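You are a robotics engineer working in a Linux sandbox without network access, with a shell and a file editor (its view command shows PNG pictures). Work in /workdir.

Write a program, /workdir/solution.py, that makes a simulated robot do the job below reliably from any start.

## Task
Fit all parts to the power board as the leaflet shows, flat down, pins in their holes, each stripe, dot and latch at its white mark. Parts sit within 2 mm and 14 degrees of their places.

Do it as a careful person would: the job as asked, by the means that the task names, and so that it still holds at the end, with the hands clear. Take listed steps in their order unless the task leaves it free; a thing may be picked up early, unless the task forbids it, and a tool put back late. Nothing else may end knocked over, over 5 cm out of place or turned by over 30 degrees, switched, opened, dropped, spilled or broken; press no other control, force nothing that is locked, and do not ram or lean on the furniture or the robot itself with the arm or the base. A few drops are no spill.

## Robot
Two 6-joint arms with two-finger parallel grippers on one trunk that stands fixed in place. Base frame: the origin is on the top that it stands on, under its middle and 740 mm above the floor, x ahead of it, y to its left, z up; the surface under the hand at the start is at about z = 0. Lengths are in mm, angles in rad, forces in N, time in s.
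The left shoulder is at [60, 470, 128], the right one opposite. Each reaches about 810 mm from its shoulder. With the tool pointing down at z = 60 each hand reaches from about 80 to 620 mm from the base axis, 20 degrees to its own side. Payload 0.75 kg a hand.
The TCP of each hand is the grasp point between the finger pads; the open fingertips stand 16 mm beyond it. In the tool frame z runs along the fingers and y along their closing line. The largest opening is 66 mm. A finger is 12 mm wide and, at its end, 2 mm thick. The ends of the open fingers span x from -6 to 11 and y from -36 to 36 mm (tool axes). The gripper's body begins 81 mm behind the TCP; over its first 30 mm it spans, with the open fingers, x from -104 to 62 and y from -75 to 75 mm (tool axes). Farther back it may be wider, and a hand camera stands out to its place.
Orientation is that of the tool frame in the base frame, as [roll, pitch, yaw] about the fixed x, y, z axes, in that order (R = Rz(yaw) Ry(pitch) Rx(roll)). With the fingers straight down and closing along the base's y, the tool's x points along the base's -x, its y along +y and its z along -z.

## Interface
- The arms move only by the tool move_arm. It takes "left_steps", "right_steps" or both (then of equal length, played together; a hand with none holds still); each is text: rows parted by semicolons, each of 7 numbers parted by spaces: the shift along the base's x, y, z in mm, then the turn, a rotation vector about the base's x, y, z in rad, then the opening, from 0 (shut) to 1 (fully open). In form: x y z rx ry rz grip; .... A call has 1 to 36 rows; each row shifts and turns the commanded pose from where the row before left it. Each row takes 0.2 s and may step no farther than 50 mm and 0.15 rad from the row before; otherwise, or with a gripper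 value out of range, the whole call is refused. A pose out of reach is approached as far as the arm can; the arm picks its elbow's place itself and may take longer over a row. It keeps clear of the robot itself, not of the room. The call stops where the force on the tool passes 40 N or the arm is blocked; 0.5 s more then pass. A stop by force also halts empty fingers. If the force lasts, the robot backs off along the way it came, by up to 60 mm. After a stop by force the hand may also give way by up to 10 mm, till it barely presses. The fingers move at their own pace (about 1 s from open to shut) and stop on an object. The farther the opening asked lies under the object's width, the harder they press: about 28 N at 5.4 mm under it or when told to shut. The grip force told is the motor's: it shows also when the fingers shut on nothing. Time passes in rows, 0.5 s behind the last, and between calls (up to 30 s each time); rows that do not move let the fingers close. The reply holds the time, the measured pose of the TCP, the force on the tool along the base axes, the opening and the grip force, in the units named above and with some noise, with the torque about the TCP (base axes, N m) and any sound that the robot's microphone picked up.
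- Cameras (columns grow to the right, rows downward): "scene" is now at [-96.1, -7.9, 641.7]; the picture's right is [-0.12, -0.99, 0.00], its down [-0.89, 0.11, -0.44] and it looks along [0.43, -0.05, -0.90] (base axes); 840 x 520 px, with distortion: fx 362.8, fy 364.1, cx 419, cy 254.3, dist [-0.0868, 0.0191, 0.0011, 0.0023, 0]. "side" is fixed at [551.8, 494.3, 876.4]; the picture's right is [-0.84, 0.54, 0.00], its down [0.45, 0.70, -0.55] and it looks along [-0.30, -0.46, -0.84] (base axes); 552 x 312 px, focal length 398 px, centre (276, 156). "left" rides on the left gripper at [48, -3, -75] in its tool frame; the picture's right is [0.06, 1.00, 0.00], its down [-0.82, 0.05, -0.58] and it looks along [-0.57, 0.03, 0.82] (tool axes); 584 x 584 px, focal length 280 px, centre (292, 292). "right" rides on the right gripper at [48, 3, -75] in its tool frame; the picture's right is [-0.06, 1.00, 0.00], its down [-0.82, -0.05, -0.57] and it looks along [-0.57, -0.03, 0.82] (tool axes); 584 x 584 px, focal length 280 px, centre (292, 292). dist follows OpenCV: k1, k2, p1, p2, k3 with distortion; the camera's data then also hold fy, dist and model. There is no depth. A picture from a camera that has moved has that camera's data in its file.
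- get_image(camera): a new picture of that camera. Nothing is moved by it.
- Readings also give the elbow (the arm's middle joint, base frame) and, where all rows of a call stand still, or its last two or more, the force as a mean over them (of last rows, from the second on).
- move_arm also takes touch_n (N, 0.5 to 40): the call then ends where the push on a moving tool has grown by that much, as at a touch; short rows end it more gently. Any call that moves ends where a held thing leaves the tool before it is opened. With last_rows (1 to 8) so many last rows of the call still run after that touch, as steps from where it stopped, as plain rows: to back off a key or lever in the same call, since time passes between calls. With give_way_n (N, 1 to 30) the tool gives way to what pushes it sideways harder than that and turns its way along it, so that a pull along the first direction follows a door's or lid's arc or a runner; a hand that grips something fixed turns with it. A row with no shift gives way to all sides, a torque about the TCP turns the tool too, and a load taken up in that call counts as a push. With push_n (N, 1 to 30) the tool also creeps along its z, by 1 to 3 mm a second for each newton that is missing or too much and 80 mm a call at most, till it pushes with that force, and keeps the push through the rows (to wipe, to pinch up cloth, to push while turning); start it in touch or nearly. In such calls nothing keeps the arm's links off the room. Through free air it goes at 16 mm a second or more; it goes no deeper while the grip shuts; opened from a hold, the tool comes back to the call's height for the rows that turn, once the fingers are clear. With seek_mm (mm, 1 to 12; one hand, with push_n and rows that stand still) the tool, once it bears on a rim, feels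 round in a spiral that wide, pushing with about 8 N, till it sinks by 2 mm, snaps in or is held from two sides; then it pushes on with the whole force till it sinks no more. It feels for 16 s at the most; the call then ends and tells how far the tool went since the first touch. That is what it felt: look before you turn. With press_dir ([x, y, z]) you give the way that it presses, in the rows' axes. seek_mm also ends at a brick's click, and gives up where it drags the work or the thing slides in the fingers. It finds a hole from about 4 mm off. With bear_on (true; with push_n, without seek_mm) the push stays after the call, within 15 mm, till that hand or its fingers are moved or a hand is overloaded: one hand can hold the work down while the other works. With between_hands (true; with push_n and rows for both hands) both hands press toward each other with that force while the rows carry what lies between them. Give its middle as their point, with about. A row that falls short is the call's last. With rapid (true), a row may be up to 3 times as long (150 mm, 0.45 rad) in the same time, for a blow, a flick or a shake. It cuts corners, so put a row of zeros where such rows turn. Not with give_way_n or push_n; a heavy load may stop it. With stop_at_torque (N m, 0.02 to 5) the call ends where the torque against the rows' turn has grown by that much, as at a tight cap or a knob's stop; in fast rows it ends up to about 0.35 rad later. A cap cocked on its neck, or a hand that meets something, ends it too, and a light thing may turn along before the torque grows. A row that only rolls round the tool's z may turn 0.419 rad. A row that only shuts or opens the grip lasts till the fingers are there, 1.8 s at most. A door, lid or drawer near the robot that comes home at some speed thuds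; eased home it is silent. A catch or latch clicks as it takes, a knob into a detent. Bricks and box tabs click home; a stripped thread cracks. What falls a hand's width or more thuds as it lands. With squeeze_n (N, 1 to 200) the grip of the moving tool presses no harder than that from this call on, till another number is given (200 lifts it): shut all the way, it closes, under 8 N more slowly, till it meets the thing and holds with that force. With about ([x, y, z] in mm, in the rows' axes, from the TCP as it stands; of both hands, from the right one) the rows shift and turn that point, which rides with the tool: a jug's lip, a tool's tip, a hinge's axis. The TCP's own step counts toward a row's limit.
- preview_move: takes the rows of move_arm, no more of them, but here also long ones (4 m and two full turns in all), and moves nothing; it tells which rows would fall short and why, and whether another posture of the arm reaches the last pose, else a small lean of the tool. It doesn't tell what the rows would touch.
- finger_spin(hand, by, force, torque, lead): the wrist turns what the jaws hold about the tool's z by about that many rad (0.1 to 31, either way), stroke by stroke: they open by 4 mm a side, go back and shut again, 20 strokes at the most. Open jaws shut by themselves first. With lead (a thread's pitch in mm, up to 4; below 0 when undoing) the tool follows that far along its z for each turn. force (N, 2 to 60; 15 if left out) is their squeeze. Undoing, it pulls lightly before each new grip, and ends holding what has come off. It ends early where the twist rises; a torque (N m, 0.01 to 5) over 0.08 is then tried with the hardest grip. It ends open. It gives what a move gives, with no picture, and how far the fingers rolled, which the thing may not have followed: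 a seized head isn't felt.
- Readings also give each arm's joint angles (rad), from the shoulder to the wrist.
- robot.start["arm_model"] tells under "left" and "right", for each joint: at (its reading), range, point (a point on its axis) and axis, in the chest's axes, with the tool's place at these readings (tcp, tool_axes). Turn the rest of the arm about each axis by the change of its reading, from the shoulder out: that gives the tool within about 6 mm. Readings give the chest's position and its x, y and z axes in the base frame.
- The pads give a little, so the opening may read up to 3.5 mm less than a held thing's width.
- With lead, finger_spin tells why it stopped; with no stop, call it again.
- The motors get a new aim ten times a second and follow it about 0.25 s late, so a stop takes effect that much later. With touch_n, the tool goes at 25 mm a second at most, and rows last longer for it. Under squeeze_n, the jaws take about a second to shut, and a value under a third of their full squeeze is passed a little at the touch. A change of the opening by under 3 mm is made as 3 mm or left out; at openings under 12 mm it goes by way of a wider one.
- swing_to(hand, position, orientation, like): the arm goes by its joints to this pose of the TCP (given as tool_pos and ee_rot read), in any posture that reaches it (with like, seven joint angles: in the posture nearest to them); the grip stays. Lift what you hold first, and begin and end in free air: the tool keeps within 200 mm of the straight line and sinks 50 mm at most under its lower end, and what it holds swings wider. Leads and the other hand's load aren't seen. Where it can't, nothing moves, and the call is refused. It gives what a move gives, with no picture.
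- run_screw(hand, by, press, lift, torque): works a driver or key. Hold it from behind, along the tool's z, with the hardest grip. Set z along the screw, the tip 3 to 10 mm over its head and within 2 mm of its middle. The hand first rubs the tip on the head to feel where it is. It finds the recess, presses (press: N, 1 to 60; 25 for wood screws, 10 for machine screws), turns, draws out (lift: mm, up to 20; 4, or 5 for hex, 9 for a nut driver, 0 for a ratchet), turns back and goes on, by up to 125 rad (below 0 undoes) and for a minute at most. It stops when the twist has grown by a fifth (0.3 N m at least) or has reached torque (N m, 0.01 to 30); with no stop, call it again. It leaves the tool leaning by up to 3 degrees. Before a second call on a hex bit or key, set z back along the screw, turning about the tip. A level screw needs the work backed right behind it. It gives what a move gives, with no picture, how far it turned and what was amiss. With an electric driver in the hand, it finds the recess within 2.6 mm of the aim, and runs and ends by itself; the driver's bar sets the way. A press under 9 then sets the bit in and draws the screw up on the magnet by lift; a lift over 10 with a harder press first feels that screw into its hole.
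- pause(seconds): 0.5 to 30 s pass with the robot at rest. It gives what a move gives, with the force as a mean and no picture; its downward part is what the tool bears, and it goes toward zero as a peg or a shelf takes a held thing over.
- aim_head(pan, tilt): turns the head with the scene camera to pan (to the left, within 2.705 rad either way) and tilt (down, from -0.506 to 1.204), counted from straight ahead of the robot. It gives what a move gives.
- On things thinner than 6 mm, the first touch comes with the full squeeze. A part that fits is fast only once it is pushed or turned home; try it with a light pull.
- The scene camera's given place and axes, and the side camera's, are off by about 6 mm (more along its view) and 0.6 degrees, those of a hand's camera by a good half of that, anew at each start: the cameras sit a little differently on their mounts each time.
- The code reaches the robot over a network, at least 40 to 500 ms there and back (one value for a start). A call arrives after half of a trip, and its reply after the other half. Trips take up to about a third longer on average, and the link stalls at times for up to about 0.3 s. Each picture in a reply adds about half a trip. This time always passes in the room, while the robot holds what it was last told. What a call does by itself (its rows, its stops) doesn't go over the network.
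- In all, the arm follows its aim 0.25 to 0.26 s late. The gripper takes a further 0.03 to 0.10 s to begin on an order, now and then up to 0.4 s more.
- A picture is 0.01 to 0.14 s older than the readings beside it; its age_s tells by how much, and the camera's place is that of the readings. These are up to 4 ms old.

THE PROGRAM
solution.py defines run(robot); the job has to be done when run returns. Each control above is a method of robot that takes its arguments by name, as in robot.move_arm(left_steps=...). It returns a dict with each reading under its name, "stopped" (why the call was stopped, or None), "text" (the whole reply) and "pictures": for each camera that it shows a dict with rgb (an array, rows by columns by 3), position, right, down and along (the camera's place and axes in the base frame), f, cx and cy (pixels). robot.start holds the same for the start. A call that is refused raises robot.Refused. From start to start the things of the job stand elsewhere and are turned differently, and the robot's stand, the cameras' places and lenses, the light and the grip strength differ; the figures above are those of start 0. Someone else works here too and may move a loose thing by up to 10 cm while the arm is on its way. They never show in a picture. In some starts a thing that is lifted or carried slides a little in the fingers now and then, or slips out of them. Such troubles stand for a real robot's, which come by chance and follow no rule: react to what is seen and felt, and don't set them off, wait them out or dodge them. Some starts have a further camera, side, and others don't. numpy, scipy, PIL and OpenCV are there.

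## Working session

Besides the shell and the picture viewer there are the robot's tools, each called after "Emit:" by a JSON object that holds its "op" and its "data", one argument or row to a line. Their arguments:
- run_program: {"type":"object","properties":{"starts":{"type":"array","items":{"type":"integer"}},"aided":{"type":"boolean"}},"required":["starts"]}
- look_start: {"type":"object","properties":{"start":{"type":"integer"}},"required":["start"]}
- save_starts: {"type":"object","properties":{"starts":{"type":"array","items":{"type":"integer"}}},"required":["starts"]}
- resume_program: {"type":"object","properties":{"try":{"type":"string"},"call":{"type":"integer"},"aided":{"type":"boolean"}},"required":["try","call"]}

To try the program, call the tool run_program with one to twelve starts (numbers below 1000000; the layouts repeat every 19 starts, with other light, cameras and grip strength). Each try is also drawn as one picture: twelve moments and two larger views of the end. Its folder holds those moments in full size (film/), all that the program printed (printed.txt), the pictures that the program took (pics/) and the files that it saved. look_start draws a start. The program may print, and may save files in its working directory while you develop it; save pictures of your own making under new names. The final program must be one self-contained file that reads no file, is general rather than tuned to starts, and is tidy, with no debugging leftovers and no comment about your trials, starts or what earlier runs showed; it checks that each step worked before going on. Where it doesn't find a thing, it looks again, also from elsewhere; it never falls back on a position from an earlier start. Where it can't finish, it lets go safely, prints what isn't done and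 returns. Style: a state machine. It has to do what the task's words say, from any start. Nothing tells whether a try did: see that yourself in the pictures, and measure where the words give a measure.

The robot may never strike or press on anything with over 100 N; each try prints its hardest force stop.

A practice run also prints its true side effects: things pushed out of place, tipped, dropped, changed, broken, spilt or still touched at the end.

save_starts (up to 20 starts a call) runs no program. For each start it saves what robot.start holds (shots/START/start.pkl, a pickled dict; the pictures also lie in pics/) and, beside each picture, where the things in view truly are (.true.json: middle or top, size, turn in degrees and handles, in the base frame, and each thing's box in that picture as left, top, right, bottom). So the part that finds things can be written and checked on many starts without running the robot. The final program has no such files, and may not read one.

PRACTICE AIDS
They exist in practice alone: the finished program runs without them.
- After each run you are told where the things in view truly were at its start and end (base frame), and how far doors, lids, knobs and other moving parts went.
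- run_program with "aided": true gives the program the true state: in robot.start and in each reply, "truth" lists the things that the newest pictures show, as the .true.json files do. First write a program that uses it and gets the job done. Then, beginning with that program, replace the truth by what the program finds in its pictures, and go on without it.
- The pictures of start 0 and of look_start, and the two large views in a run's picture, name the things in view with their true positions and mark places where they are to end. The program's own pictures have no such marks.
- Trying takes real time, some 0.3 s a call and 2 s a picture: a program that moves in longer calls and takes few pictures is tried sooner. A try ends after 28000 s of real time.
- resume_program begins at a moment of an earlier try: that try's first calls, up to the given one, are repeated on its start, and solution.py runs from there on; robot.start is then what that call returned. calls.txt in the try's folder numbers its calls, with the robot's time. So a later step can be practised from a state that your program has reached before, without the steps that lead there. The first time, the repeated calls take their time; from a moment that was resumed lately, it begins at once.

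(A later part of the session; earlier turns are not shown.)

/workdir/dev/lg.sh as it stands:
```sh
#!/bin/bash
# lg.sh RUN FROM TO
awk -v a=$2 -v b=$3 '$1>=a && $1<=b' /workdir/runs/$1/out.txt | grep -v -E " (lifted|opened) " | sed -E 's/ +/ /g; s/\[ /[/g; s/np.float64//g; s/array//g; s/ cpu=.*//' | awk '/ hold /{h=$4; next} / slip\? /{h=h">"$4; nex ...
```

```bash
cd /workdir; sed -n 283,348p src/70_job.py; cd dev; export PYTHONPATH=.:$PYTHONPATH; bash lg.sh 027_start67 395 456 | cut -c1-170
```

```text
        return self.grasp if part.shape.kind == self.place.kind else self.choose

    def grasp(self):
        """Takes the part, keeping it in sight on the way down."""
        part, shape = self.part, self.part.shape
        step = plan(self.room, self.arms, part, self.place, self.rng)
        if step.cost == np.inf:
            raise Setback('no way to grip it')
        self.use(step.arm)
        arm, floor = self.arm, self.room.floor_round(part.middle)
        planned = moved(part.pose @ step.grip, -part.middle)
        note('plan', arm.name, 'cost %.1f' % step.cost, 'final' if step.final else 'rest %.0f' % step.end[2, 2], 'open %.1f' % step.opening, #D
             'closing', step.grip[:3, 1], 'tilt %.0f' % np.degrees(np.arccos(-(part.pose @ step.grip)[2, 2]))) #D

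        def goal(height):
            return moved(planned, part.middle + height * way_out(planned))

        def sight():
            fit = follow([arm.look()], shape, part.pose, RESTING, floor=floor)
            note(' sight q %.1f' % fit.quality, gap(fit.pose, part.pose) * [1, 1, 1, 57, 57, 57], fit=(shape.kind, fit.pose, 1)) #D
            if fit.quality > shape.poor - 0.7:
                part.pose = fit.pose
            return fit.quality

        def make_sure():
            if sight() < max(-1.5, shape.poor - 1 - 0.7 * self.setbacks[self.place]):
                self.room.failures.append(goal(0))
                raise Setback('it is not where it was')

        arm.grip = step.opening
        arm.travel(self.room.blocks(), arm.joints_for(goal(HOVER)))
        make_sure()
        arm.line(goal(16))
        make_sure()
        arm.lower(goal(0))
        miss = gap(arm.tool, goal(0))
        note(' arrived', miss[:3] @ arm.tool[:3, :3], miss[3:] * 57, 'dz %.1f' % miss[2], arm.reply[arm.name + '_wrist_force']) #D
        sight()
        if miss[2] > 3.5:
            self.room.failures.append(goal(0))
            raise Setback('the fingers did not get down')
        hold = inv(arm.tool) @ part.pose
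        arm.set_grip(0)
        self.hold, self.origin = squared(shape, hold), part.pose
        self.step, self.glimpse, self.misses = None, None, 0
        note(' shut %.1f of %.1f' % (arm.opening, width_in(shape, inv(self.hold))), arm.reply[arm.name + '_grip_force']) #D
        if not self.holding():
            self.room.failures.append(goal(0))
            raise Setback('the fingers shut on nothing')
        thick = arm.opening > width_in(shape, inv(self.hold)) - 0.65
        if thick and part.troubles < 3 and self.room.pinched(arm.tool, step.opening, margin=6):
            self.room.failures.append(goal(0))
            self.let_go(PICK_ROOM)
            raise Setback('the fingers may have caught the rag')
        return self.draw_out

    def draw_out(self):
        """Raises the part a little. Where the foam clings to it, a pull too light to lift the mat works it free."""
        arm, start, clings = self.arm, self.arm.tool[2, 3], False
        arm.line(moved(arm.tool, 7 * EZ))
        for _ in range(120):
            clings = clings or arm.force[2] < -9.5
            if clings:
                self.shaken = True
                arm.rest(15)
            note(' draw %.1f' % (arm.tool[2, 3] - start), arm.force, arm.opening) #D
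carry 395 carry cost 9.6 rest 1 [392.4 250.1 14. ]
stand 397 miss [-1.5 0.2 39.5 0.3 -0.5 -1.4] [0.3 -0.8 3.1] q 0.8 
399 miss [0.4 1. 16.9 0.3 -0.3 0.5] [2.6 -1.1 2.2] q 0.1 
401 miss [0.4 -0.3 8.1 0.2 -0.2 0.4] [2.5 -0.5 3. ] q 0.1 
404 miss [-1.3 0. -0.5 0.1 0.1 1.6] [0.4 0.8 6.8] q -0.8 
404 in after 0 0 [0. 0. 0.]
choose examine L2 415 examined drum choke q 1.8 tilt 2 [391.8 250.3 21.9] moved [1. 0.5 1. ] 58
grasp 415 plan left cost 0.0 final open 23.2 closing [-0. 1. 0.] tilt 2
417 sight q 3.1 [-0. -0.1 -0. 0. 0. 0.5]
419 sight q 2.8 [-0.1 0.1 -0. 0. 0. 0.1]
421 arrived [0.5 0.9 -0.4] [0.2 0.1 -0.2] dz 0.5 [1.3 -1.1 4. ]
422 sight q 2.6 [0.2 -0.2 -0. 0. 0. 0.3]
423 shut 11.5 of 12.2 32.9
draw_out 424 draw 10.4 [-0.8 0.2 -6.1] 11.5
lift carry 426 carry cost 2.5 final [263.7 -12.5 24. ]
insert 428 miss [-2.1 0.4 36.3 1.3 0.4 -0.1] [1.7 -2.1 3.2] q 1.2 54
430 miss [0.6 0.6 16.9 0.1 0.2 0.1] [0.1 -2.4 2.3] q 1.1 53
432 miss [1.4 0.2 7.8 0.2 0.2 0.4] [0.5 -1. 3.5] q 1.7 51
435 miss [-0. -1.3 1.3 -2.2 -0.1 0.3] [0.9 0.1 6.1] q 1.2 48
437 miss [0.1 -1.1 1.3 -2.4 0.1 0.2] [3.6 -10.2 5.9] q 1.4 48
437 trial failed
439 miss [1.7 1.6 37. -0.6 -0.5 -0.1] [-0.2 0.6 -5. ] q 1.4 52
441 miss [-0.6 -0.2 14.1 0.1 0.4 -0.1] [0.7 -1.6 3.3] q 1.4 52
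443 miss [-0.3 0.5 8.8 0.1 0.4 -0.1] [1. -1.5 3.7] q 1.5 52
446 miss [0.3 1.1 -1.2 0.1 0.5 0. ] [-0.8 1.7 8.7] q 1.7 48
446 in after 0 0 [0. 0. 0.]
check 454 CHECK L2 q 1.7 tight 1.5 [0.5 1.3 0. -0. 0. -0.2] [0.6 -1.2 2.4 -14.8 -24. -108.5]
choose examine K1 
```

```bash
cd /workdir; cat src/20_board.py src/30_parts.py; cat dev/cases.py; cat tmp/c2.py
```

```text
# ---------------------------------------------------------------- the board

BOARD_Z = 24.0
BOARD_HALF = np.array([120.0, 75.0])


@dataclass(frozen=True)
class Place:
    """A footprint: the part's kind, its middle on the board and its turn in degrees."""
    label: str
    kind: str
    at: tuple
    angle: float = 0.0

    @property
    def pose(self):
        return pose(rz(math.radians(self.angle)), (*self.at, 0))


PLACES = [
    Place('CN1', 'mains connector', (-100, -52)),
    Place('CN2', 'output connector', (103, 32), -90),
    Place('CN3', 'backlight connector', (103, -32), -90),
    Place('L2', 'drum choke', (26, -50)),
    Place('K1', 'relay', (-60, 6)),
    Place('L1', 'line choke', (-99, 40)),
    Place('CX1', 'film capacitor', (-99, -8)),
    Place('CX2', 'film capacitor', (-60, 52)),
    Place('T1', 'large transformer', (26, -2)),
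    Place('T2', 'small transformer', (-58, -46)),
    Place('C2', 'small capacitor', (69, 51)),
    Place('C3', 'small capacitor', (69, 17)),
    Place('C4', 'small capacitor', (69, -17), 180),
    Place('C5', 'small capacitor', (69, -51), 180),
    Place('C1', 'bulk capacitor', (-16, 40), 90),
    Place('D1', 'heat sink', (28, 52)),
    Place('Q1', 'heat sink', (-16, -16)),
]


def row_of(count, pitch, y=0.0):
    return [((k - (count - 1) / 2) * pitch, y) for k in range(count)]


PINS = {
    'mains connector': row_of(2, 8),
    'output connector': row_of(4, 6),
    'backlight connector': row_of(3, 6),
    'drum choke': row_of(2, 6),
    'relay': [(-3, 5), (7, 5), (-7, 0), (7, -5)],
    'line choke': row_of(2, 13, 5) + row_of(2, 13, -5),
    'film capacitor': row_of(2, 22.5),
    'large transformer': row_of(4, 5, 12) + row_of(2, 20, -12),
    'small transformer': row_of(3, 5, 7) + row_of(2, 10, -7),
    'small capacitor': row_of(2, 5),
    'bulk capacitor': row_of(2, 10),
    'heat sink': row_of(2, 26, 1) + row_of(3, 5.45, -6),
}
FRAMES = {
    'mains connector': (18, 12), 'output connector': (28, 12), 'backlight connector': (22, 12),
    'relay': (21, 18), 'line choke': (24, 19), 'film capacitor': (28, 13),
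    'large transformer': (34, 32), 'small transformer': (22, 22), 'heat sink': (36, 20),
}
RINGS = {'drum choke': 8.5, 'small capacitor': 8.5, 'bulk capacitor': 14.5}
TABS = {'mains connector': (-3, 6, 3, 9.5), 'output connector': (-3, 6, 3, 9.5),
        'backlight connector': (-3, 6, 3, 9.5), 'relay': (-13.5, -6, -10.5, 6)}
DOTS = {'large transformer': (-8, -18.2), 'small transformer': (-5, -13.2)}


def corners_of(x0, y0, x1, y1):
    return [(x0, y0), (x1, y0), (x1, y1), (x0, y1)]


class Print:
    """The white print of the board, drawn from its list of places, and its match to pictures."""
    HALF = BOARD_HALF + 12

    def __init__(self):
        step = 0.1
        sheet = np.full([2 * round(h / step) + 1 for h in self.HALF[::-1]], 200, np.uint8)
        keys, self.letters = [], [(x, -69, 0) for x in range(-36, 29, 8)]

        def fill(T, outline, value):
            points = (carry(T, np.c_[outline, np.zeros(len(outline))])[:, :2] + self.HALF) / step
            cv2.fillPoly(sheet, [np.round(points * 16).astype(np.int32)], value, cv2.LINE_8, 4)

        def disc(centre, radius, start=0.0, end=2 * np.pi):
            angles = np.linspace(start, end, 60)
            return np.add(centre, radius * np.c_[np.cos(angles), np.sin(angles)])

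        fill(pose(), corners_of(*-BOARD_HALF, *BOARD_HALF), 50)
        for place in PLACES:
            T, kind, spots = place.pose, place.kind, list(PINS[place.kind])
            if kind in FRAMES:
                half = np.array(FRAMES[kind]) / 2
                fill(T, corners_of(*(-half - 0.3), *(half + 0.3)), 250)
                fill(T, corners_of(*(-half + 0.4), *(half - 0.4)), 50)
                spots += corners_of(*-half, *half)
            else:
                fill(T, disc((0, 0), RINGS[kind] + 0.3), 250)
                fill(T, disc((0, 0), RINGS[kind] - 0.4), 50)
                if kind != 'drum choke':
                    fill(T, disc((0, 0), RINGS[kind], np.pi / 2, 1.5 * np.pi), 250)
                    spots += [(0, RINGS[kind]), (0, -RINGS[kind])]
            if kind in TABS:
                fill(T, corners_of(*TABS[kind]), 250)
            if kind in DOTS:
                fill(T, disc(DOTS[kind], 1.6), 250)
            for pin in PINS[kind]:
                fill(T, disc(pin, 1.8), 200)
                fill(T, disc(pin, 0.9), 15)
            keys += list(carry(T, np.c_[spots, np.zeros(len(spots))]))
            below = abs(T[1, :2]) @ FRAMES[kind] / 2 if kind in FRAMES else RINGS[kind]
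            self.letters.append(T[:3, 3] + (1.5, -below - 4.0, 0))
        self.keys = np.array(keys)
        self.middles = np.array([place.pose[:3, 3] for place in PLACES])
        sheet = sheet.astype(np.float32)
        self.sheets = {n * step: cv2.GaussianBlur(sheet, (0, 0), 2.5 + 0.35 * n)[::n, ::n].copy()
                       for n in (5, 10, 30)}

    def learn(self, views, board):
        """Adds the lettering, as these views show it, to the marks: it stays in sight as the board fills."""
        blue = mosaic(views, board, self.HALF, 0.5, lambda flat: flat[..., 2])
        brown, white = np.percentile(blue[40:-40, 40:-40], (50, 99))
        for key in self.letters:
            x, y = np.round((key[:2] + self.HALF) / 0.5).astype(int)
            window = np.s_[y - 7:y + 7, x - 13:x + 14]
            self.sheets[0.5][window] = 50 + 200 * (blue[window] - brown) / (white - brown)
        self.keys, self.letters = np.vstack([self.keys, *self.letters]), []

    @staticmethod
    def whiteness(rgb):
        """0 on the board's brown, 1 on all that is white, grey or blue."""
        rgb = cv2.GaussianBlur(rgb.astype(np.float32), (0, 0), 0.6) + 6
        return np.clip((rgb[..., 2] / rgb[..., 0] - 0.4) / 0.4, 0, 1)

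    def search(self, view, guess, reach, angles, scales=(1.0,)):
        """The best fit of the whole print near a guess: its score, pose and apparent scale."""
        step, best = 3.0, (-1.0, guess, 1.0)
        sheet, image = self.sheets[step], self.whiteness(view.rgb)
        for angle, scale in itertools.product(angles, scales):
            plane = guess @ pose(rz(angle))
            flat, valid = view.flatten(image, plane, (self.HALF + reach) * scale, step * scale / 2)
            flat[~valid] = 0.5
            scores = cv2.matchTemplate(cv2.pyrDown(flat), sheet, cv2.TM_CCOEFF_NORMED)
            _, score, _, at = cv2.minMaxLoc(scores)
            if score > best[0]:
                shift = (np.array(at) * step - reach) * scale
                best = (score, plane @ pose(p=(*shift, 0)), scale)
        return best

    def marks(self, view, board, coarse, reach):
        """Points of the print and the pixels where they show, sought within reach of their guess."""
        step, radius, keys = (1.0, 17, self.middles) if coarse else (0.5, 9, self.keys)
        blue = view.rgb[..., 2].astype(np.float32)
        if coarse:
            blue = cv2.GaussianBlur(blue, (0, 0), 0.8)
        slack = math.ceil(reach / step)
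        flat, valid = view.flatten(blue, board, self.HALF + slack * step, step)
        points, found = [], []
        for key in keys:
            x, y = np.round((key[:2] + self.HALF) / step).astype(int) - radius
            side = 2 * radius + 1
            window = np.s_[y:y + side + 2 * slack, x:x + side + 2 * slack]
            if not valid[y + slack:y + slack + side, x + slack:x + slack + side].all():
                continue
            scores = cv2.matchTemplate(flat[window], self.sheets[step][y:y + side, x:x + side],
                                       cv2.TM_CCOEFF_NORMED)
            _, score, _, (i, j) = cv2.minMaxLoc(scores)
            if score < (0.5 if coarse else 0.75) or not (0 < i < 2 * slack and 0 < j < 2 * slack):
                continue
            peak = [0.5 * (a - c) / min(a - 2 * b + c, -1e-6)
                    for a, b, c in (scores[j, i - 1:i + 2], scores[j - 1:j + 2, i])]
            points.append(key)
            found.append(key + [*((np.array([i, j]) + peak - slack) * step), 0])
        if not points:
            return np.zeros((0, 3)), np.zeros((0, 2))
        return np.array(points), view.project(carry(board, found))

    def register(self, view, board, doubt):
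        """Moves the view's camera, within its doubt (mm, rad), so that the print fits the picture.

        Gives the points of the print that fit and their pixels."""
        prior = view.pose
        stages = [(True, 9), (True, 4)] * (doubt[0] > 4) + [(False, 3)] + [(False, 1.5)]
        x = np.zeros(6)
        for coarse, reach in stages:
            points, pixels = self.marks(view, board, coarse, reach)
            if len(points) < 4:
                view.pose = prior
                return points[:0], pixels[:0]
            world, noise = carry(board, points), 1.5 if coarse else 0.3

            def misses(x):
                return view.project(world, prior @ small(x)) - pixels

            x = least_squares(lambda x: np.r_[misses(x).ravel() / noise, x / np.repeat(doubt, 3)], x,
                              loss='soft_l1', x_scale=np.repeat([1, 0.005], 3), ftol=1e-4).x
            view.pose = prior @ small(x)
        good = np.linalg.norm(misses(x), axis=1) < 1.0
        return points[good], pixels[good]

    def track(self, view, board, near, reach):
        """The board's pose, slid so that its print fits the view near this point, and how many marks fit."""
        points, pixels = self.marks(view, board, False, reach)
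        if len(points) < 3:
            return board, 0
        points = carry(board, points)
        misses, levers = (view.ground(pixels, BOARD_Z) - points)[:, :2], np.cross(EZ, points - near)[:, :2]
        A = np.concatenate([np.broadcast_to(np.eye(2), (len(points), 2, 2)), levers[..., None]], 2)
        weights, x = 1 / (0.2 ** 2 + (0.004 * lengths(levers)) ** 2), np.r_[np.median(misses, axis=0), 0]
        for width in (1.5, 0.8, 0.5, 0.4):
            trust = weights / (1 + (lengths(A @ x - misses) / width) ** 2) ** 2
            x = np.linalg.solve(np.einsum('n,nki,nkj->ij', trust, A, A) + np.diag([1, 1, 1e4]),
                                np.einsum('n,nki,nk->i', trust, A, misses))
        slide = pose(rz(x[2]), near + (*x[:2], 0)) @ pose(p=-near)
        return slide @ board, int((lengths(A @ x - misses) < 0.6).sum())


# ---------------------------------------------------------------- the parts' shapes

PIN_LENGTH = 4.0


@dataclass
class Solid:
    """A convex solid between two rings of corners, with the colours of its sides and ends."""
    low: np.ndarray
    high: np.ndarray
    sides: list
    ends: tuple
    smooth: bool = False

    def faces(self):
        """Corners, outward normal and colour of each side, then of the two ends."""
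        middle = (self.low + self.high).mean(0) / 2
        rings = [np.array([self.low[k - 1], self.low[k], self.high[k], self.high[k - 1]])
                 for k in range(len(self.low))] + [self.low, self.high]
        for ring, colour in zip(rings, [*self.sides, *self.ends]):
            normal = unit(np.cross(ring[1] - ring[0], ring[2] - ring[1]))
            yield ring, normal * np.sign(normal @ (ring[0] - middle)), colour


def prism(outline, low, high, colour, axis=2, ends=None, smooth=False):
    rings = [np.insert(np.array(outline, float), axis, level, axis=1) for level in (low, high)]
    sides = [colour] * len(outline) if isinstance(colour, str) else colour
    return Solid(*rings, sides, ends or (sides[0], sides[0]), smooth)


def box(x0, x1, y0, y1, z0, z1, colour):
    return prism(corners_of(x0, y0, x1, y1), z0, z1, colour)


def drum(centre, radius, low, high, colour, axis=2, ends=None, count=24):
    angles = (np.arange(count) + 0.5) * 2 * np.pi / count
    outline = np.add(centre, radius * (1 + 3 / count ** 2) * np.c_[np.cos(angles), np.sin(angles)])
    return prism(outline, low, high, colour, axis, ends, smooth=True)


class Blocker:
    """Tells where rays meet a set of solids."""

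    def __init__(self, solids):
        faces = [list(solid.faces()) for solid in solids]
        self.normals = np.array([n for group in faces for _, n, _ in group], np.float32)
        self.levels = np.array([n @ ring[0] for group in faces for ring, n, _ in group], np.float32)
        self.firsts = np.cumsum([0] + [len(group) for group in faces[:-1]])

    def entries(self, origins, directions):
        """How far along each ray it enters a solid first; infinite where it meets none."""
        room = self.levels - origins.astype(np.float32) @ self.normals.T
        rate = directions.astype(np.float32) @ self.normals.T + np.float32(1e-9)
        reach = room / rate
        enter = np.maximum.reduceat(np.where(rate < 0, reach, 0), self.firsts, axis=1).clip(0)
        leave = np.minimum.reduceat(np.where(rate > 0, reach, np.inf), self.firsts, axis=1)
        return np.where(enter < leave, enter, np.inf).min(1)

    def inside(self, points, skin=0.0):
        """For each point and solid, whether the point lies in the solid."""
        return np.maximum.reduceat(points @ self.normals.T - self.levels, self.firsts, axis=1) < skin


def spread_directions(count):
    k = np.arange(count) + 0.5
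    z, angle = 1 - 2 * k / count, k * 2.399963
    return np.c_[np.sqrt(1 - z * z) * np.cos(angle), np.sqrt(1 - z * z) * np.sin(angle), z]


def even_pick(weights, count):
    total = np.cumsum(weights)
    return np.searchsorted(total, (np.arange(count) * 0.618034 + 0.3) % 1 * total[-1])


class Shape:
    """A kind of part, with its pins down from z = 0, as samples of its faces, edges and pins."""
    DIRECTIONS = spread_directions(150)

    def __init__(self, kind, solids, half, is_round=False, two_way=False, mark=(0, 0, 0, 0),
                 sides=(EX, -EX, EY, -EY), poor=1.7, sleeve=()):
        self.kind, self.round, self.two_way, self.mark = kind, is_round, two_way, mark
        self.sides, self.poor = sides, poor  # that it lies well on; the quality under which a fit is doubted
        self.sleeve = sleeve  # a capacitor's colour and that of its stripe
        self.low, self.high = np.array(half[0], float), np.array(half[1], float)
        self.middle, self.size = (self.low + self.high) / 2, self.high - self.low
        self.radius = norm(self.size) / 2 + 1
        self.blank = is_round and two_way  # nothing but its pins tells its turn about its axis
        self.stands = np.ptp(PINS[kind], axis=0).min() >= 10  # on its own pins
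        self.blocker = Blocker(solids)
        self.pins = np.array([(x, y, z) for x, y in PINS[kind] for z in (-1.0, -1.8, -2.6, -3.2)])
        tips = [(x, y, -PIN_LENGTH) for x, y in PINS[kind]]
        self.hull = np.vstack([ring for solid in solids for ring in (solid.low, solid.high)] + [tips])
        self.hull = self.hull[ConvexHull(self.hull).vertices]
        self.bulk = Blocker(solids + [box(x - 0.6, x + 0.6, y - 0.6, y + 0.6, -PIN_LENGTH, 0, 'metal')
                                      for x, y in PINS[kind]])
        self.sample_faces(solids, max(1.0, self.radius / 16))
        self.sample_edges(solids, max(1.0, self.radius / 16))
        self.few = even_pick(self.areas, 200)
        self.sketches = [np.array(column) for column in zip(*map(self.sketch, self.DIRECTIONS))]

    def sample_faces(self, solids, pitch):
        samples = []
        for ring, normal, colour in (face for solid in solids for face in solid.faces()):
            u = unit(ring[1] - ring[0])
            axes = np.array([u, np.cross(normal, u)])
            flat = ((ring - ring[0]) @ axes.T).astype(np.float32)
            low, span = flat.min(0), np.ptp(flat, axis=0)
            if span.min() < 0.3:
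                continue
            counts = np.maximum(1, np.round(span / pitch)).astype(int)
            for cell in np.ndindex(*counts):
                at = low + (np.array(cell) + 0.5) * span / counts
                if len(ring) == 4 or cv2.pointPolygonTest(flat, tuple(at), False) > 0:
                    samples.append((ring[0] + at @ axes, normal, np.prod(span / counts), colour))
        dots, normals, areas, colours = (np.array(column) for column in zip(*samples))
        free = ~self.blocker.inside(dots + 0.05 * normals).any(1)
        self.dots, self.normals, self.areas = dots[free], normals[free], areas[free]
        self.areas *= np.where(colours[free] == 'white', self.stress(self.dots), 1)
        self.colours, self.paint = np.unique(colours[free], return_inverse=True)

    def sample_edges(self, solids, pitch):
        samples = []
        for number, solid in enumerate(solids):
            faces, count = list(solid.faces()), len(solid.low)
            thin = norm(solid.high[0] - solid.low[0]) < 0.3
            for k in range(count):
                lines = [(solid.high[k - 1], solid.high[k], faces[k], faces[-1], False)]
                if not thin:
                    after = faces[(k + 1) % count]
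                    lines += [(solid.low[k - 1], solid.low[k], faces[k], faces[-2], False),
                              (solid.low[k], solid.high[k], faces[k], after,
                               solid.smooth and faces[k][2] == after[2])]
                for a, b, one, other, soft in lines:
                    steps = max(1, round(norm(b - a) / pitch))
                    samples += [(a + (b - a) * (t + 0.5) / steps, (b - a) / steps, one[1], other[1], soft,
                                 one[2] != other[2] or thin, number) for t in range(steps)]
        *columns, owner = (np.array(column) for column in zip(*samples))
        colours = np.array([solid.sides[0] for solid in solids])
        met = self.blocker.inside(columns[0], 0.02) & (owner[:, None] != np.arange(len(solids)))
        seam = (met & (colours[owner, None] == colours)).any(1) & ~columns[5]
        self.edges, self.along, self.one, self.other, self.soft, self.painted = (c[~seam] for c in columns)

    def stress(self, points):
        """A weight that favours the small mark which tells the part's way round."""
        return 1 + 2.0 * (np.linalg.norm(points - self.mark[:3], axis=1) < self.mark[3])

    def seen(self, points, normals, eye):
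        """How squarely each point faces the eye; 0 where it is hidden."""
        toward = eye - points
        toward /= np.linalg.norm(toward, axis=1, keepdims=True)
        facing = (toward * normals).sum(1).clip(0)
        front = facing > 0
        facing[front] *= np.isinf(self.blocker.entries(points[front] + 0.15 * normals[front], toward[front]))
        return facing

    def lines(self, eye):
        """The edge and pin samples that show from the eye: places, directions, weights, which are pins."""
        toward = eye - self.edges
        toward /= np.linalg.norm(toward, axis=1, keepdims=True)
        a, b = (toward * self.one).sum(1) > 0, (toward * self.other).sum(1) > 0
        index = np.flatnonzero((a != b) | (a & ~self.soft))
        lifted = self.edges + 0.12 * (a[:, None] * self.one + b[:, None] * self.other) + 0.2 * toward
        index = index[np.isinf(self.blocker.entries(lifted[index], toward[index]))]
        pins = self.pins[np.isinf(self.blocker.entries(self.pins, eye - self.pins))]
        weight = np.r_[(np.where((a != b) | self.painted, 1, 0.4) * self.stress(self.edges))[index],
                       np.full(len(pins), 3.0)]
        return (np.vstack([self.edges[index], pins]), np.vstack([self.along[index], np.tile(EZ, (len(pins), 1))]),
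                weight, np.arange(len(weight)) >= len(index))

    def sketch(self, direction):
        """A few samples that stand for the part's look from a direction."""
        normals, eye = self.normals[self.few], 1e4 * direction
        free = (self.seen(self.dots[self.few], normals, eye) > 0) | (normals @ direction <= 0)
        points, along, weight, _ = self.lines(eye)
        weight = weight * np.linalg.norm(np.cross(along, direction), axis=1)
        some = even_pick(weight, 80)
        return (free, points[some].T.astype(np.float32), along[some].T.astype(np.float32),
                weight.sum() / len(some))

    def look_alikes(self):
        """Turns about its middle that leave its outline much the same."""
        if self.round:
            turns = [rx(flip) @ rz(spin) for flip in (0, np.pi) for spin in np.arange(12) * np.pi / 6]
        else:
            turns = [R for R in np.round(Rotation.create_group('O').as_matrix())
                     if np.abs(np.abs(R) @ self.size / self.size - 1).max() < 0.45]
        return [pose(R, self.middle - R @ self.middle) for R in turns]


def connector(kind, length, colour):
    x = length / 2
    solids = [box(0.05 - x, x - 0.05, -4.95, 4.95, 0.5, 12.9, colour), box(-2.9, 2.9, 4.95, 7, 6.3, 12.5, colour),
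              box(1.25 - x, x - 1.25, -3.75, 3.75, 12.9, 13, 'dark ' + colour)]
    return Shape(kind, solids, ((-x, -5, 0), (x, 5, 13.5)), mark=(0, 7, 9.4, 3.6), sides=[-EY], poor=2.5)


def capacitor(kind, radius, height, colour, stripe):
    sleeve = [stripe if abs(k - 12) <= 2 else colour for k in range(24)]
    body = drum((0, 0), radius - 0.2, 0.6, height - 0.6, sleeve, ends=('black', colour))
    rim = body.high[9:15, :2]
    solids = [body, drum((0, 0), 0.72 * radius, height - 0.15, height, 'metal'),
              prism([*rim, 0.74 * rim[-1], 0.74 * rim[0]], height - 0.6, height - 0.5, stripe)]
    return Shape(kind, solids, ((-radius, -radius, 0), (radius, radius, height)), is_round=True,
                 sleeve=(colour, stripe))


def transformer(kind, size, colour):
    x, y, z = size[0] / 2, size[1] / 2, size[2]
    half = [(0.65 * x, 4.8), (0.65 * x, z - 1.8), (0.65 * x - 1.4, z - 0.4)]
    dot = (-0.33 * x, -0.445 * y)
    solids = [box(-0.84 * x, 0.84 * x, 0.1 - y, y - 0.1, 0, 3.2, 'black'),
              prism(half + [(-a, b) for a, b in half[::-1]], 2.6 - y, y - 2.6, colour, axis=1),
              box(0.1 - x, x - 0.1, -0.41 * y, 0.41 * y, 3.2, 0.83 * z, 'ferrite'),
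              box(-x, x, -0.29 * y, 0.29 * y, 3.2, 0.83 * z + 0.1, colour),
              drum(dot, 1.95, z - 0.3, z - 0.2, 'white', count=10)]
    solids += [box(-0.84 * x, 0.84 * x, level - 0.85, level + 0.85, 3.2, 0.67 * z, 'black')
               for level in (0.95 - y, y - 0.95)]
    return Shape(kind, solids, ((-x, -y, 0), (x, y, z)), mark=(*dot, z, 2.3), sides=[EY, -EY], poor=2.2)


@functools.cache
def shapes():
    choke = [box(-10.9, 10.9, -8.4, 8.4, 0, 3.4, 'black'), box(-10.9, 10.9, -1.9, 1.9, 19.4, 21.6, 'ferrite')]
    choke += [box(x - 0.55, x + 0.55, -8.2, 8.2, 3.4, 20, 'black') for x in (-8.5, 0, 8.5)]
    choke += [box(x - 0.9, x + 0.9, -1.9, 1.9, 3.4, 19.4, 'ferrite') for x in (-10, 10)]
    choke += [drum((0, 12), 7.35, x, x + 7.4, 'copper', axis=0, count=12) for x in (-7.95, 0.55)]
    sink = [box(-17, 17, -3.5, -0.2, 0, 32.3, 'aluminium'), box(-7.7, 7.7, -8.3, -3.5, 3.3, 24, 'black'),
            drum((0, 19), 2.8, -8.3, -9.6, 'metal', axis=1, count=10)]
    sink += [box(x - 0.8, x + 0.8, -0.2, 8.6, 0, 32.3, 'aluminium') for x in np.linspace(-16.2, 16.2, 7)]
    relay = [box(-9.3, 9.3, -7.8, 7.8, 0.2, 15.8, 'blue'), box(-9.1, -5.8, -6.3, 6.3, 15.8, 15.9, 'white')]
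    kinds = [
        connector('mains connector', 16, 'cream'),
        connector('output connector', 26, 'green'),
        connector('backlight connector', 20, 'red'),
        Shape('drum choke', [drum((0, 0), 6.1, 0.3, 15.8, 'black')], ((-6.5, -6.5, 0), (6.5, 6.5, 16)),
              is_round=True, two_way=True, poor=1.2),
        Shape('relay', relay, ((-9.5, -8, 0), (9.5, 8, 16)), poor=2.0),
        Shape('line choke', choke, ((-11, -8.5, 0), (11, 8.5, 22)), two_way=True, sides=[EY, -EY], poor=2.4),
        Shape('film capacitor', [box(-12.9, 12.9, -5.4, 5.4, 0.2, 19.6, 'yellow')],
              ((-13, -5.5, 0), (13, 5.5, 20)), two_way=True, sides=[EY, -EY]),
        transformer('large transformer', (32, 30, 26), 'amber'),
        transformer('small transformer', (20, 20, 18), 'teal'),
        capacitor('small capacitor', 6.5, 21, 'leaf', 'gold'),
        capacitor('bulk capacitor', 12.5, 35.9, 'brown', 'grey'),
        Shape('heat sink', sink, ((-17, -3.5, 0), (17, 8.5, 32.3)), sides=[EY], poor=1.1),
    ]
    return {shape.kind: shape for shape in kinds}
"""cases(runs, tag): (run, n, kind, T, views, floor) for recorded fits."""
from rv import *
def cases(pattern,tag,kinds=None):
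  for run in sorted(glob.glob('/workdir/runs/'+pattern)):
    run=os.path.basename(run)
    if not os.path.exists(f'/workdir/runs/{run}/rec.pkl'): continue
    R,V=loadrun(run); ns=sorted(V)
    for r in R:
      if r[0]=='fit' and r[2].startswith(tag) and (not kinds or r[3][0] in kinds):
        kind,T,k=r[3]; yield run,r[1],kind,T,[V[n] for n in ns if n<=r[1]][-k:]
from rv import *
out=sum((pickle.load(open(f'/workdir/tmp/c1_{k}.pkl','rb')) for k in (0,1)),[])
for kind in KINDS:
  for state in('check','review'):
    c=[o for o in out if o['kind']==kind and (o['state']=='review')==(state=='review')]; s=shapes()[kind]
    f=lambda k:np.percentile([o[k]['quality'] for o in c],[0,15,50]).round(1)
    print('%-20s %-6s %3d poor %.1f'%(kind,state,len(c),s.poor),'raw',f('raw_t'),'mask',f('mask_t'),'best',f('best'))
for o in out:
    s=shapes()[o['kind']]; b,t=o['best'],o['mask_t']; mid=pose(p=s.middle); miss=gap(b['pose']@mid,o['seat']@mid); tm=gap(t['pose']@mid,o['seat']@mid)
    off=norm(miss[:2])>1.8 or miss[2]>1.8 or turned_by(s,b['pose'],o['seat'],not s.round)>.22
    if off or t['quality']<s.poor-.7 or norm(tm[:2])>1.5: print(o['run'][-2:],o['n'],o['state'],o['label'],len(o['ns']),'raw %.1f tight %.1f best %.1f'%(o['raw_t']['quality'],t['quality'],b['quality']),(miss*[1,1,1,57,57,57]).round(),tm[:2].round(1))
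print([ '%.0f/%.0f'%(o['stripe'][abs(wrap(SPINS))<.27].max(),o['stripe'][abs(wrap(SPINS-np.pi))<.27].max()) for o in out if 'stripe' in o])
```

```bash
cd /workdir; cat dev/rv.py | head -80; cat tmp/h3.py; cat tmp/c1.py; for r in runs/02[67]_start*; do echo $r $(grep -a "CHECK L2" $r/out.txt | cut -c1-130 | tr '\n' '|'); done | cut -c1-330
```

```text
"""Helpers to look at a run: views by call number, overlays of fits."""
from data import *
def records(run):
    f=open(f'/workdir/runs/{run}/rec.pkl','rb')
    while True:
        try: yield pickle.load(f)
        except Exception: return
def loadrun(run):
    R=list(records(run)); files=sorted([f for f in glob.glob(f'/workdir/runs/{run}/pics/*.png') if f.endswith(('left.png','right.png'))],key=lambda f:int(os.path.basename(f).split('_')[0]))
    files=[f for f in files if int(os.path.basename(f).split('_')[0])>0]
    vs=[r for r in R if r[0]=='view']; files=files[len(files)-len(vs):] if len(files)>len(vs) else files
    V={}
    for r,f in zip(vs,files):
        v=Lazy(); v.__dict__.update(r[3]); v.file=f; v.name=r[2]; v.n=r[1]; V[r[1]]=v
    return R,V
class Lazy(View):
    def __init__(s): pass
    def rgb(s): return np.ascontiguousarray(cv2.imread(s.file)[:,:,::-1])
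def full(v,scale=1):
    im=np.ascontiguousarray(cv2.resize(v.rgb[::-1,::-1,::-1],None,fx=scale,fy=scale,interpolation=cv2.INTER_AREA if scale<1 else cv2.INTER_CUBIC)); cv2.putText(im,str(v.n),(3,14),0,.5,(0,255,255)); return im
def state_at(R,n):
    return [r for r in R if r[0]=='state' and r[1]<=n][-1]
def job_at(run,R,n):
    """A Job loaded from the last state record at or before call n."""
    ns={}; ns.update(globals()); exec(open('/workdir/dev/harness.py').read().split('def note')[0].split('SPY=None')[1].split('\n',1)[1],ns)
    s=run.split('start')[1]; st=pickle.load(open('/workdir/shots/0/start.pkl','rb'))
    job=Job(Fake(st)); r=state_at(R,n); ns['load'](job,r[4]); return job
if __name__=='__main__':
    # rv.py RUN full n n n | rv.py RUN fit n n n (all views of the fit)
    R,V=loadrun(sys.argv[1]); mode=sys.argv[2]; ns=[int(x) for x in sys.argv[3:]]; ims=[]
    if mode in('full','half'):
        ims=[full(V[max(k for k in V if k<=n)],1 if mode=='full' else .6) for n in ns]; cols=3 if mode=='full' else 4
    else:
        for r in R:
            if r[0]=='fit' and r[1] in ns:
                kind,T,k=r[3]
                for v in [V[n] for n in sorted(V) if n<=r[1]][-k:]:
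                    ims+=[overlay(v,shapes()[kind],T,230,shapes()[kind].radius+9,text=f'{v.n} {r[2][:14]}',lines=l) for l in ((0,1) if mode=='fit' else (1,))]
        cols=6
    mont(ims,'/workdir/tmp/a.png',min(cols,len(ims)),False)
from cases import *
ims=[]
for run,n,kind,T,vs in cases('027_start67','CHECK',['drum choke']):
    if n<500:
      for v in vs: ims+=[overlay(v,shapes()[kind],T,250,shapes()[kind].radius+7,text=f'{run[-2:]} {v.n}',lines=l) for l in (0,1)]
k=0
for run,n,kind,T,vs in cases('027_start67',' hold',['drum choke']):
    if 436<n<450: ims+=[overlay(vs[0],shapes()[kind],T,250,shapes()[kind].radius+7,text=f'{run[-2:]} {n}',lines=1)]
for run,n,kind,T,vs in cases('027_start66','CHECK',['drum choke']):
    if n<600:
      for v in vs: ims+=[overlay(v,shapes()[kind],T,250,shapes()[kind].radius+7,text=f'{run[-2:]} {v.n}',lines=l) for l in (0,1)]
mont(ims,'/workdir/tmp/a.png',6,False)
from rv import *
out=[]
for run in sorted(glob.glob('/workdir/runs/025_*'))[int(sys.argv[1])::2]:
    run=os.path.basename(run); R,V=loadrun(run); ns=sorted(V); job=None
    for i,r in enumerate(R):
        if r[0]=='state': st=r
        if r[0]=='fit' and r[2]=='CHECK':
            kind,T,k=r[3]; d=st[4]; s=shapes()[kind]; board=d['board']
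            place=min((p for p in PLACES if p.kind==kind),key=lambda p:norm((board@p.pose)[:2,3]-T[:2,3]))
            seat=board@place.pose; mid=carry(seat,s.middle)
            if st[3]=='review':
                c=[V[n] for n in ns if st[1]<n<=r[1]]; views=views_of([v for v in c if norm(v.pose[:3,3]-mid)<190],mid,s.radius,3) or c[-2:]
            else: views=[V[n] for n in ns if n<=r[1]][-k:]
            others=[carry(board@PLACES[p['place']].pose,shapes()[p['shape']].hull) for p in d['parts'] if p['place'] is not None and PLACES[p['place']]!=place]
            row=dict(run=run,n=r[1],state=st[3],label=place.label,kind=kind,seat=seat,ns=[v.n for v in views])
            for name,vs in(('raw',views),('mask',[v.without(others,carry(seat,s.hull)) for v in views])):
                row[name+'_t']=follow(vs,s,seat,SEATED,floor=BOARD_Z)
                if name=='mask':
                    row['best']=locate(vs,s,mid,3,BOARD_Z,np.random.default_rng(0),[seat])
                    if s.sleeve: row['stripe']=sum(Patch(v,s,mid,4,BOARD_Z).stripe_scores(row['mask_t'].pose) for v in vs)
            out.append({k:(v.__dict__ if isinstance(v,Fit) else v) for k,v in row.items()})
            for v in views: v.__dict__.pop('rgb',0)
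    print(run,len(out),flush=True)
pickle.dump(out,open(f'/workdir/tmp/c1_{sys.argv[1]}.pkl','wb'))
runs/026_start50 412 CHECK L2 q 2.3 tight 2.2 [-0.1 -0.5 0. 0. -0. 0.3] [ -0.2 -0.3 0.5 -1.2 -0. -28.8]|1487 CHECK L2 q 2.5 tight 2.5 [-0.3 -0.6 0. 0. -0. -0.1] [-0.3 -0.6 0.1 -0. -0.3 58.6]|
runs/026_start51 388 CHECK L2 q 2.3 tight 2.3 [ 0. 0.1 -0. 0. 0. 0.2] [ 0. 0.2 -0.1 -0.8 0.5 -125.8]|1541 CHECK L2 q 2.1 tight 2.1 [-0.4 -0.2 0. 0. -0. -0.1] [ -0.2 -0. 0.4 -1.5 0.7 -126.2]|
runs/026_start52 506 CHECK L2 q 2.1 tight 1.8 [ 0.2 -0.4 0.3 -0.4 -0.7 -53.4] [ 0.2 -0.4 0.3 -0.4 -0.7 -53.4]|
runs/026_start53 413 CHECK L2 q 2.2 tight 2.2 [ 0.6 -0.3 -0. -0. 0. 0.1] [ 0.7 -0.3 0.1 -1.3 0.6 -35.7]|1892 CHECK L2 q 1.9 tight 2.1 [ 0.7 -0.3 -0. -0. 0. -0.2] [ 0.7 -0.4 0. 0.4 1.1 -3.7]|
runs/026_start54 378 CHECK L2 q 1.9 tight 1.9 [ 0.1 -0. -0. -0. -0. -0.1] [ 0.1 -0.1 -0.1 0.6 0.8 145.8]|1351 CHECK L2 q 1.7 tight 1.7 [ 0.2 -0.5 0. 0. 0. -0.2] [ 0.2 -0.5 0.1 0.5 0.1 126.3]|1382 CHECK L2 q 1.4 tight 1.3 [-0.1 -0.4 -0. -0. 0. -0.1] [ -0.1 -0.5 -0.2 -1.4 -1.4 -128.5]|
runs/026_start55 345 CHECK L2 q 1.7 tight 1.6 [ 0.1 1.1 -0. 0. -0. -0.3] [ 0.1 1.3 -0. 0.8 -0.5 14.5]|1360 CHECK L2 q 2.2 tight 1.1 [ -0.6 3.4 5.3 -43.3 -73.4 -65.5] [ -0.6 3.4 5.3 -43.3 -73.4 -65.5]|1408 CHECK L2 q 2.6 tight -1.2 [ -4.2 -9.4 -1.8 82.2 -30.3 -3.5] [ -4.2 -9.4 -1.8 82.2 -30.3 -3.5]|1555 CHECK L2 q 1.9 tight 2.0 [
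runs/026_start56 382 CHECK L2 q 2.3 tight 2.3 [-0.2 -0.4 0. -0. 0. -0.2] [ -0.2 -0.5 0.1 0.5 0.9 118.7]|1559 CHECK L2 q 1.4 tight 1.4 [ 0.5 0.3 0. -0. 0. -0.2] [ 0.6 0.1 0.1 1.7 0.6 117.7]|
runs/026_start57 521 CHECK L2 q 2.1 tight 2.1 [ 0.3 0.6 -0. -0. 0. -0.5] [ 0.3 0.6 -0.1 -1. 0.9 -23.7]|1432 CHECK L2 q 1.5 tight 1.5 [-0. 0.7 -0. -0. -0. -0.1] [ -0. 0.7 -0.2 -0.3 -0.8 -117.7]|1490 CHECK L2 q 2.0 tight 1.9 [-0.4 0.5 0. -0. 0. 0.2] [ -0.4 0.6 0.1 0.9 0.4 123. ]|
runs/026_start58 818 CHECK L2 q 2.1 tight 2.2 [ 0.1 -0.1 -0. -0. -0. 0.1] [ 0. -0.1 -0.1 -0.1 1.1 173. ]|2060 CHECK L2 q 2.7 tight 2.8 [ 0.5 -0.1 0. -0. 0. 0.1] [ 0.5 -0.1 0. 0.3 1. 102.7]|
runs/026_start60 814 CHECK L2 q 1.7 tight 1.6 [-0.1 0.2 0. 0. 0. 0.3] [ -0.1 0.1 0.1 -0.3 0.8 -127.5]|1890 CHECK L2 q 2.2 tight 2.4 [-0.2 0.1 0. -0. 0. 0.2] [ -0.3 0.1 0.2 0.1 -0.9 -35.6]|
runs/026_start63 359 CHECK L2 q 2.6 tight 2.5 [ 1.1 -0.4 0. -0. 0. -0.1] [ 1.1 -0.2 0.7 2.5 -0.7 -143.4]|1305 CHECK L2 q 1.9 tight 2.0 [ 0.5 -0.4 0. -0. 0. 0.2] [ 0.5 -0.5 0.3 -0.9 0.1 -10.1]|
runs/026_start65 460 CHECK L2 q 2.1 tight 2.1 [ 0.8 -1.2 0. 0. -0. -0.2] [ 0.8 -1.4 0.6 -1.1 1. -1.4]|1521 CHECK L2 q 1.9 tight 1.9 [ 0. -0.4 -0. 0. -0. 0. ] [ 0.4 -0.3 0.4 -0.3 1.8 -66.2]|1682 CHECK L2 q 1.9 tight 1.8 [ 0.9 -0.2 -0. -0. 0. 0.5] [ 1.1 -0.3 -0.4 -1. -1.7 5.1]|1778 CHECK L2 q 2.6 tight 1.8 [ -3. -0.1 1.1 -0.3 36.7
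runs/027_start59 352 CHECK L2 q 2.1 tight 2.2 [ 0.4 -0.3 -0. -0. -0. -0. ] [ 0.4 -0.4 -0.2 0.1 -1.4 -123.1]|1386 CHECK L2 q 1.7 tight 1.6 [ 0.3 -0.3 -0. -0. 0. 0. ] [ 0.1 -0.2 -0.4 2.3 -0.1 166.2]|1413 CHECK L2 q 1.1 tight 1.1 [ 0. -0.3 0. 0. -0. 0. ] [ 0.1 -0.3 0.1 -0.7 -0.3 121. ]|
runs/027_start61 485 CHECK L2 q 2.2 tight 2.1 [ 0. 0.4 -0. 0. -0. -0.1] [ 0. 0.4 0. 0.1 -1. -17.5]|1401 CHECK L2 q 2.7 tight 1.7 [-2.3 2.5 0.9 38.3 5.6 88.1] [-2.3 2.5 0.9 38.3 5.6 88.1]|1418 CHECK L2 q 1.3 tight 1.3 [ 0.4 0.2 -0. -0. 0. 0.2] [ 0.5 0.3 -0.3 0.1 0.9 119.1]|1434 CHECK L2 q 1.2 tight 1.0 [ 0.4 0.3 -0.1 0. 0. -0.4] 
runs/027_start62 427 CHECK L2 q 1.8 tight 1.8 [-0.6 -0.4 -0. -0. -0. -0.2] [ -0.5 -0.5 -0.3 1.5 1.2 -174.2]|1629 CHECK L2 q 2.4 tight 2.5 [ 0.3 -1. 0. 0. 0. 0. ] [-0.1 -0.8 0.6 -0.8 -1.4 16.6]|
runs/027_start64 389 CHECK L2 q 1.8 tight 1.8 [-0.3 -0.6 -0. 0. -0. -0.1] [-0.2 -0.6 -0.2 0.5 -1.5 43. ]|1351 CHECK L2 q 2.6 tight 1.7 [-0.4 -0.5 0. 0. 0. 0. ] [ -4. 0.5 11.1 -0.4 -5.9 -31.2]|
runs/027_start66 452 CHECK L2 q 2.2 tight 2.2 [-0. 0.3 0. -0. 0. 0.4] [ -0.1 0.3 0.3 -0.2 1.1 147. ]|1248 CHECK L2 q 1.7 tight 1.7 [ 0.5 0.4 0. -0. -0. -0.3] [ 0.5 0.3 0.3 -0.9 -0.5 71.6]|
runs/027_start67 454 CHECK L2 q 1.7 tight 1.5 [ 0.5 1.3 0. -0. 0. -0.2] [ 0.6 -1.2 2.4 -14.8 -24. -108.5]|1634 CHECK L2 q 1.9 tight 1.9 [ 0.3 1.1 0. -0. 0. -0.4] [ 0.5 -1. 1.7 -18.8 17.6 84.6]|
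runs/027_start68 392 CHECK L2 q 2.1 tight 2.2 [ 0.4 -0.3 0. -0. -0. 0. ] [ 0.4 -0.4 -0.1 -0.1 -2. -91.5]|1496 CHECK L2 q 2.2 tight 2.3 [ 0.6 -0.3 -0. -0. 0. 0.5] [ 0.8 -0.1 -0.4 -0.6 0.5 17.6]|1552 CHECK L2 q 1.3 tight 1.3 [ 0.4 -0.6 -0. -0. -0. -0.5] [ 0.4 -0.6 -0.1 -0.3 -1.7 -31.9]|1572 CHECK L2 q 1.7 tight 1.7 [ 0.4 -0.7 -0. 
runs/027_start69 510 CHECK L2 q 2.0 tight 2.1 [-0.3 0. 0. 0. -0. -0.3] [ -0.3 0. 0.3 0. 0.2 -50.6]|1815 CHECK L2 q 2.1 tight 2.2 [ 0.1 -0.1 0. 0. 0. -0.3] [ 0.1 -0.1 0.2 0.2 0.3 -2.4]|
runs/027_start70 782 CHECK L2 q 2.0 tight 2.0 [ 0.6 -0.5 0. -0. 0. 0.1] [ 0.5 -0.6 0.3 0.6 -2.8 -175. ]|2331 CHECK L2 q 1.8 tight 2.0 [ 0.2 -0.2 0. -0. -0. -0.5] [ 0.1 -0.5 0.7 2. 0. -175.4]|
runs/027_start71 497 CHECK L2 q 1.7 tight 1.5 [ 0.4 0.6 -0. -0. -0. -0.1] [ 0.4 0.6 -0.1 -1.2 0. 142.5]|2075 CHECK L2 q 1.6 tight 1.8 [ 0.4 0.5 0. -0. -0. 0. ] [ 0.4 0.4 0.2 -0.8 -0.2 59.5]|
runs/027_start77 499 CHECK L2 q 2.1 tight 2.0 [ 0. -0.3 0. -0. 0. 0. ] [ 0. -0.3 -0.2 -0.5 1.8 36.1]|2002 CHECK L2 q 1.6 tight 1.5 [ 0.4 -0.3 -0. 0. 0. -0.4] [ 0.2 -0.2 -0.5 -1.2 -0.2 -174.8]|2032 CHECK L2 q 1.5 tight 1.4 [ 0.4 -0.4 0. -0. 0. 0.1] [ 0.5 -0.3 0.2 -1. -0.7 -57. ]|2057 CHECK L2 q 1.5 tight 1.5 [ 0.2 -0.4 0. 0. -0. 
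runs/027_start79 623 CHECK L2 q 1.6 tight 1.7 [ 0.6 0.4 0. 0. 0. -0.2] [ 0.6 0.4 0.2 -0.5 0.4 -114. ]|1668 CHECK L2 q 2.4 tight 2.6 [ 0.5 0.6 0. -0. 0. -0.2] [ 0.5 0.6 0.1 -0.8 1.2 93.3]|
```

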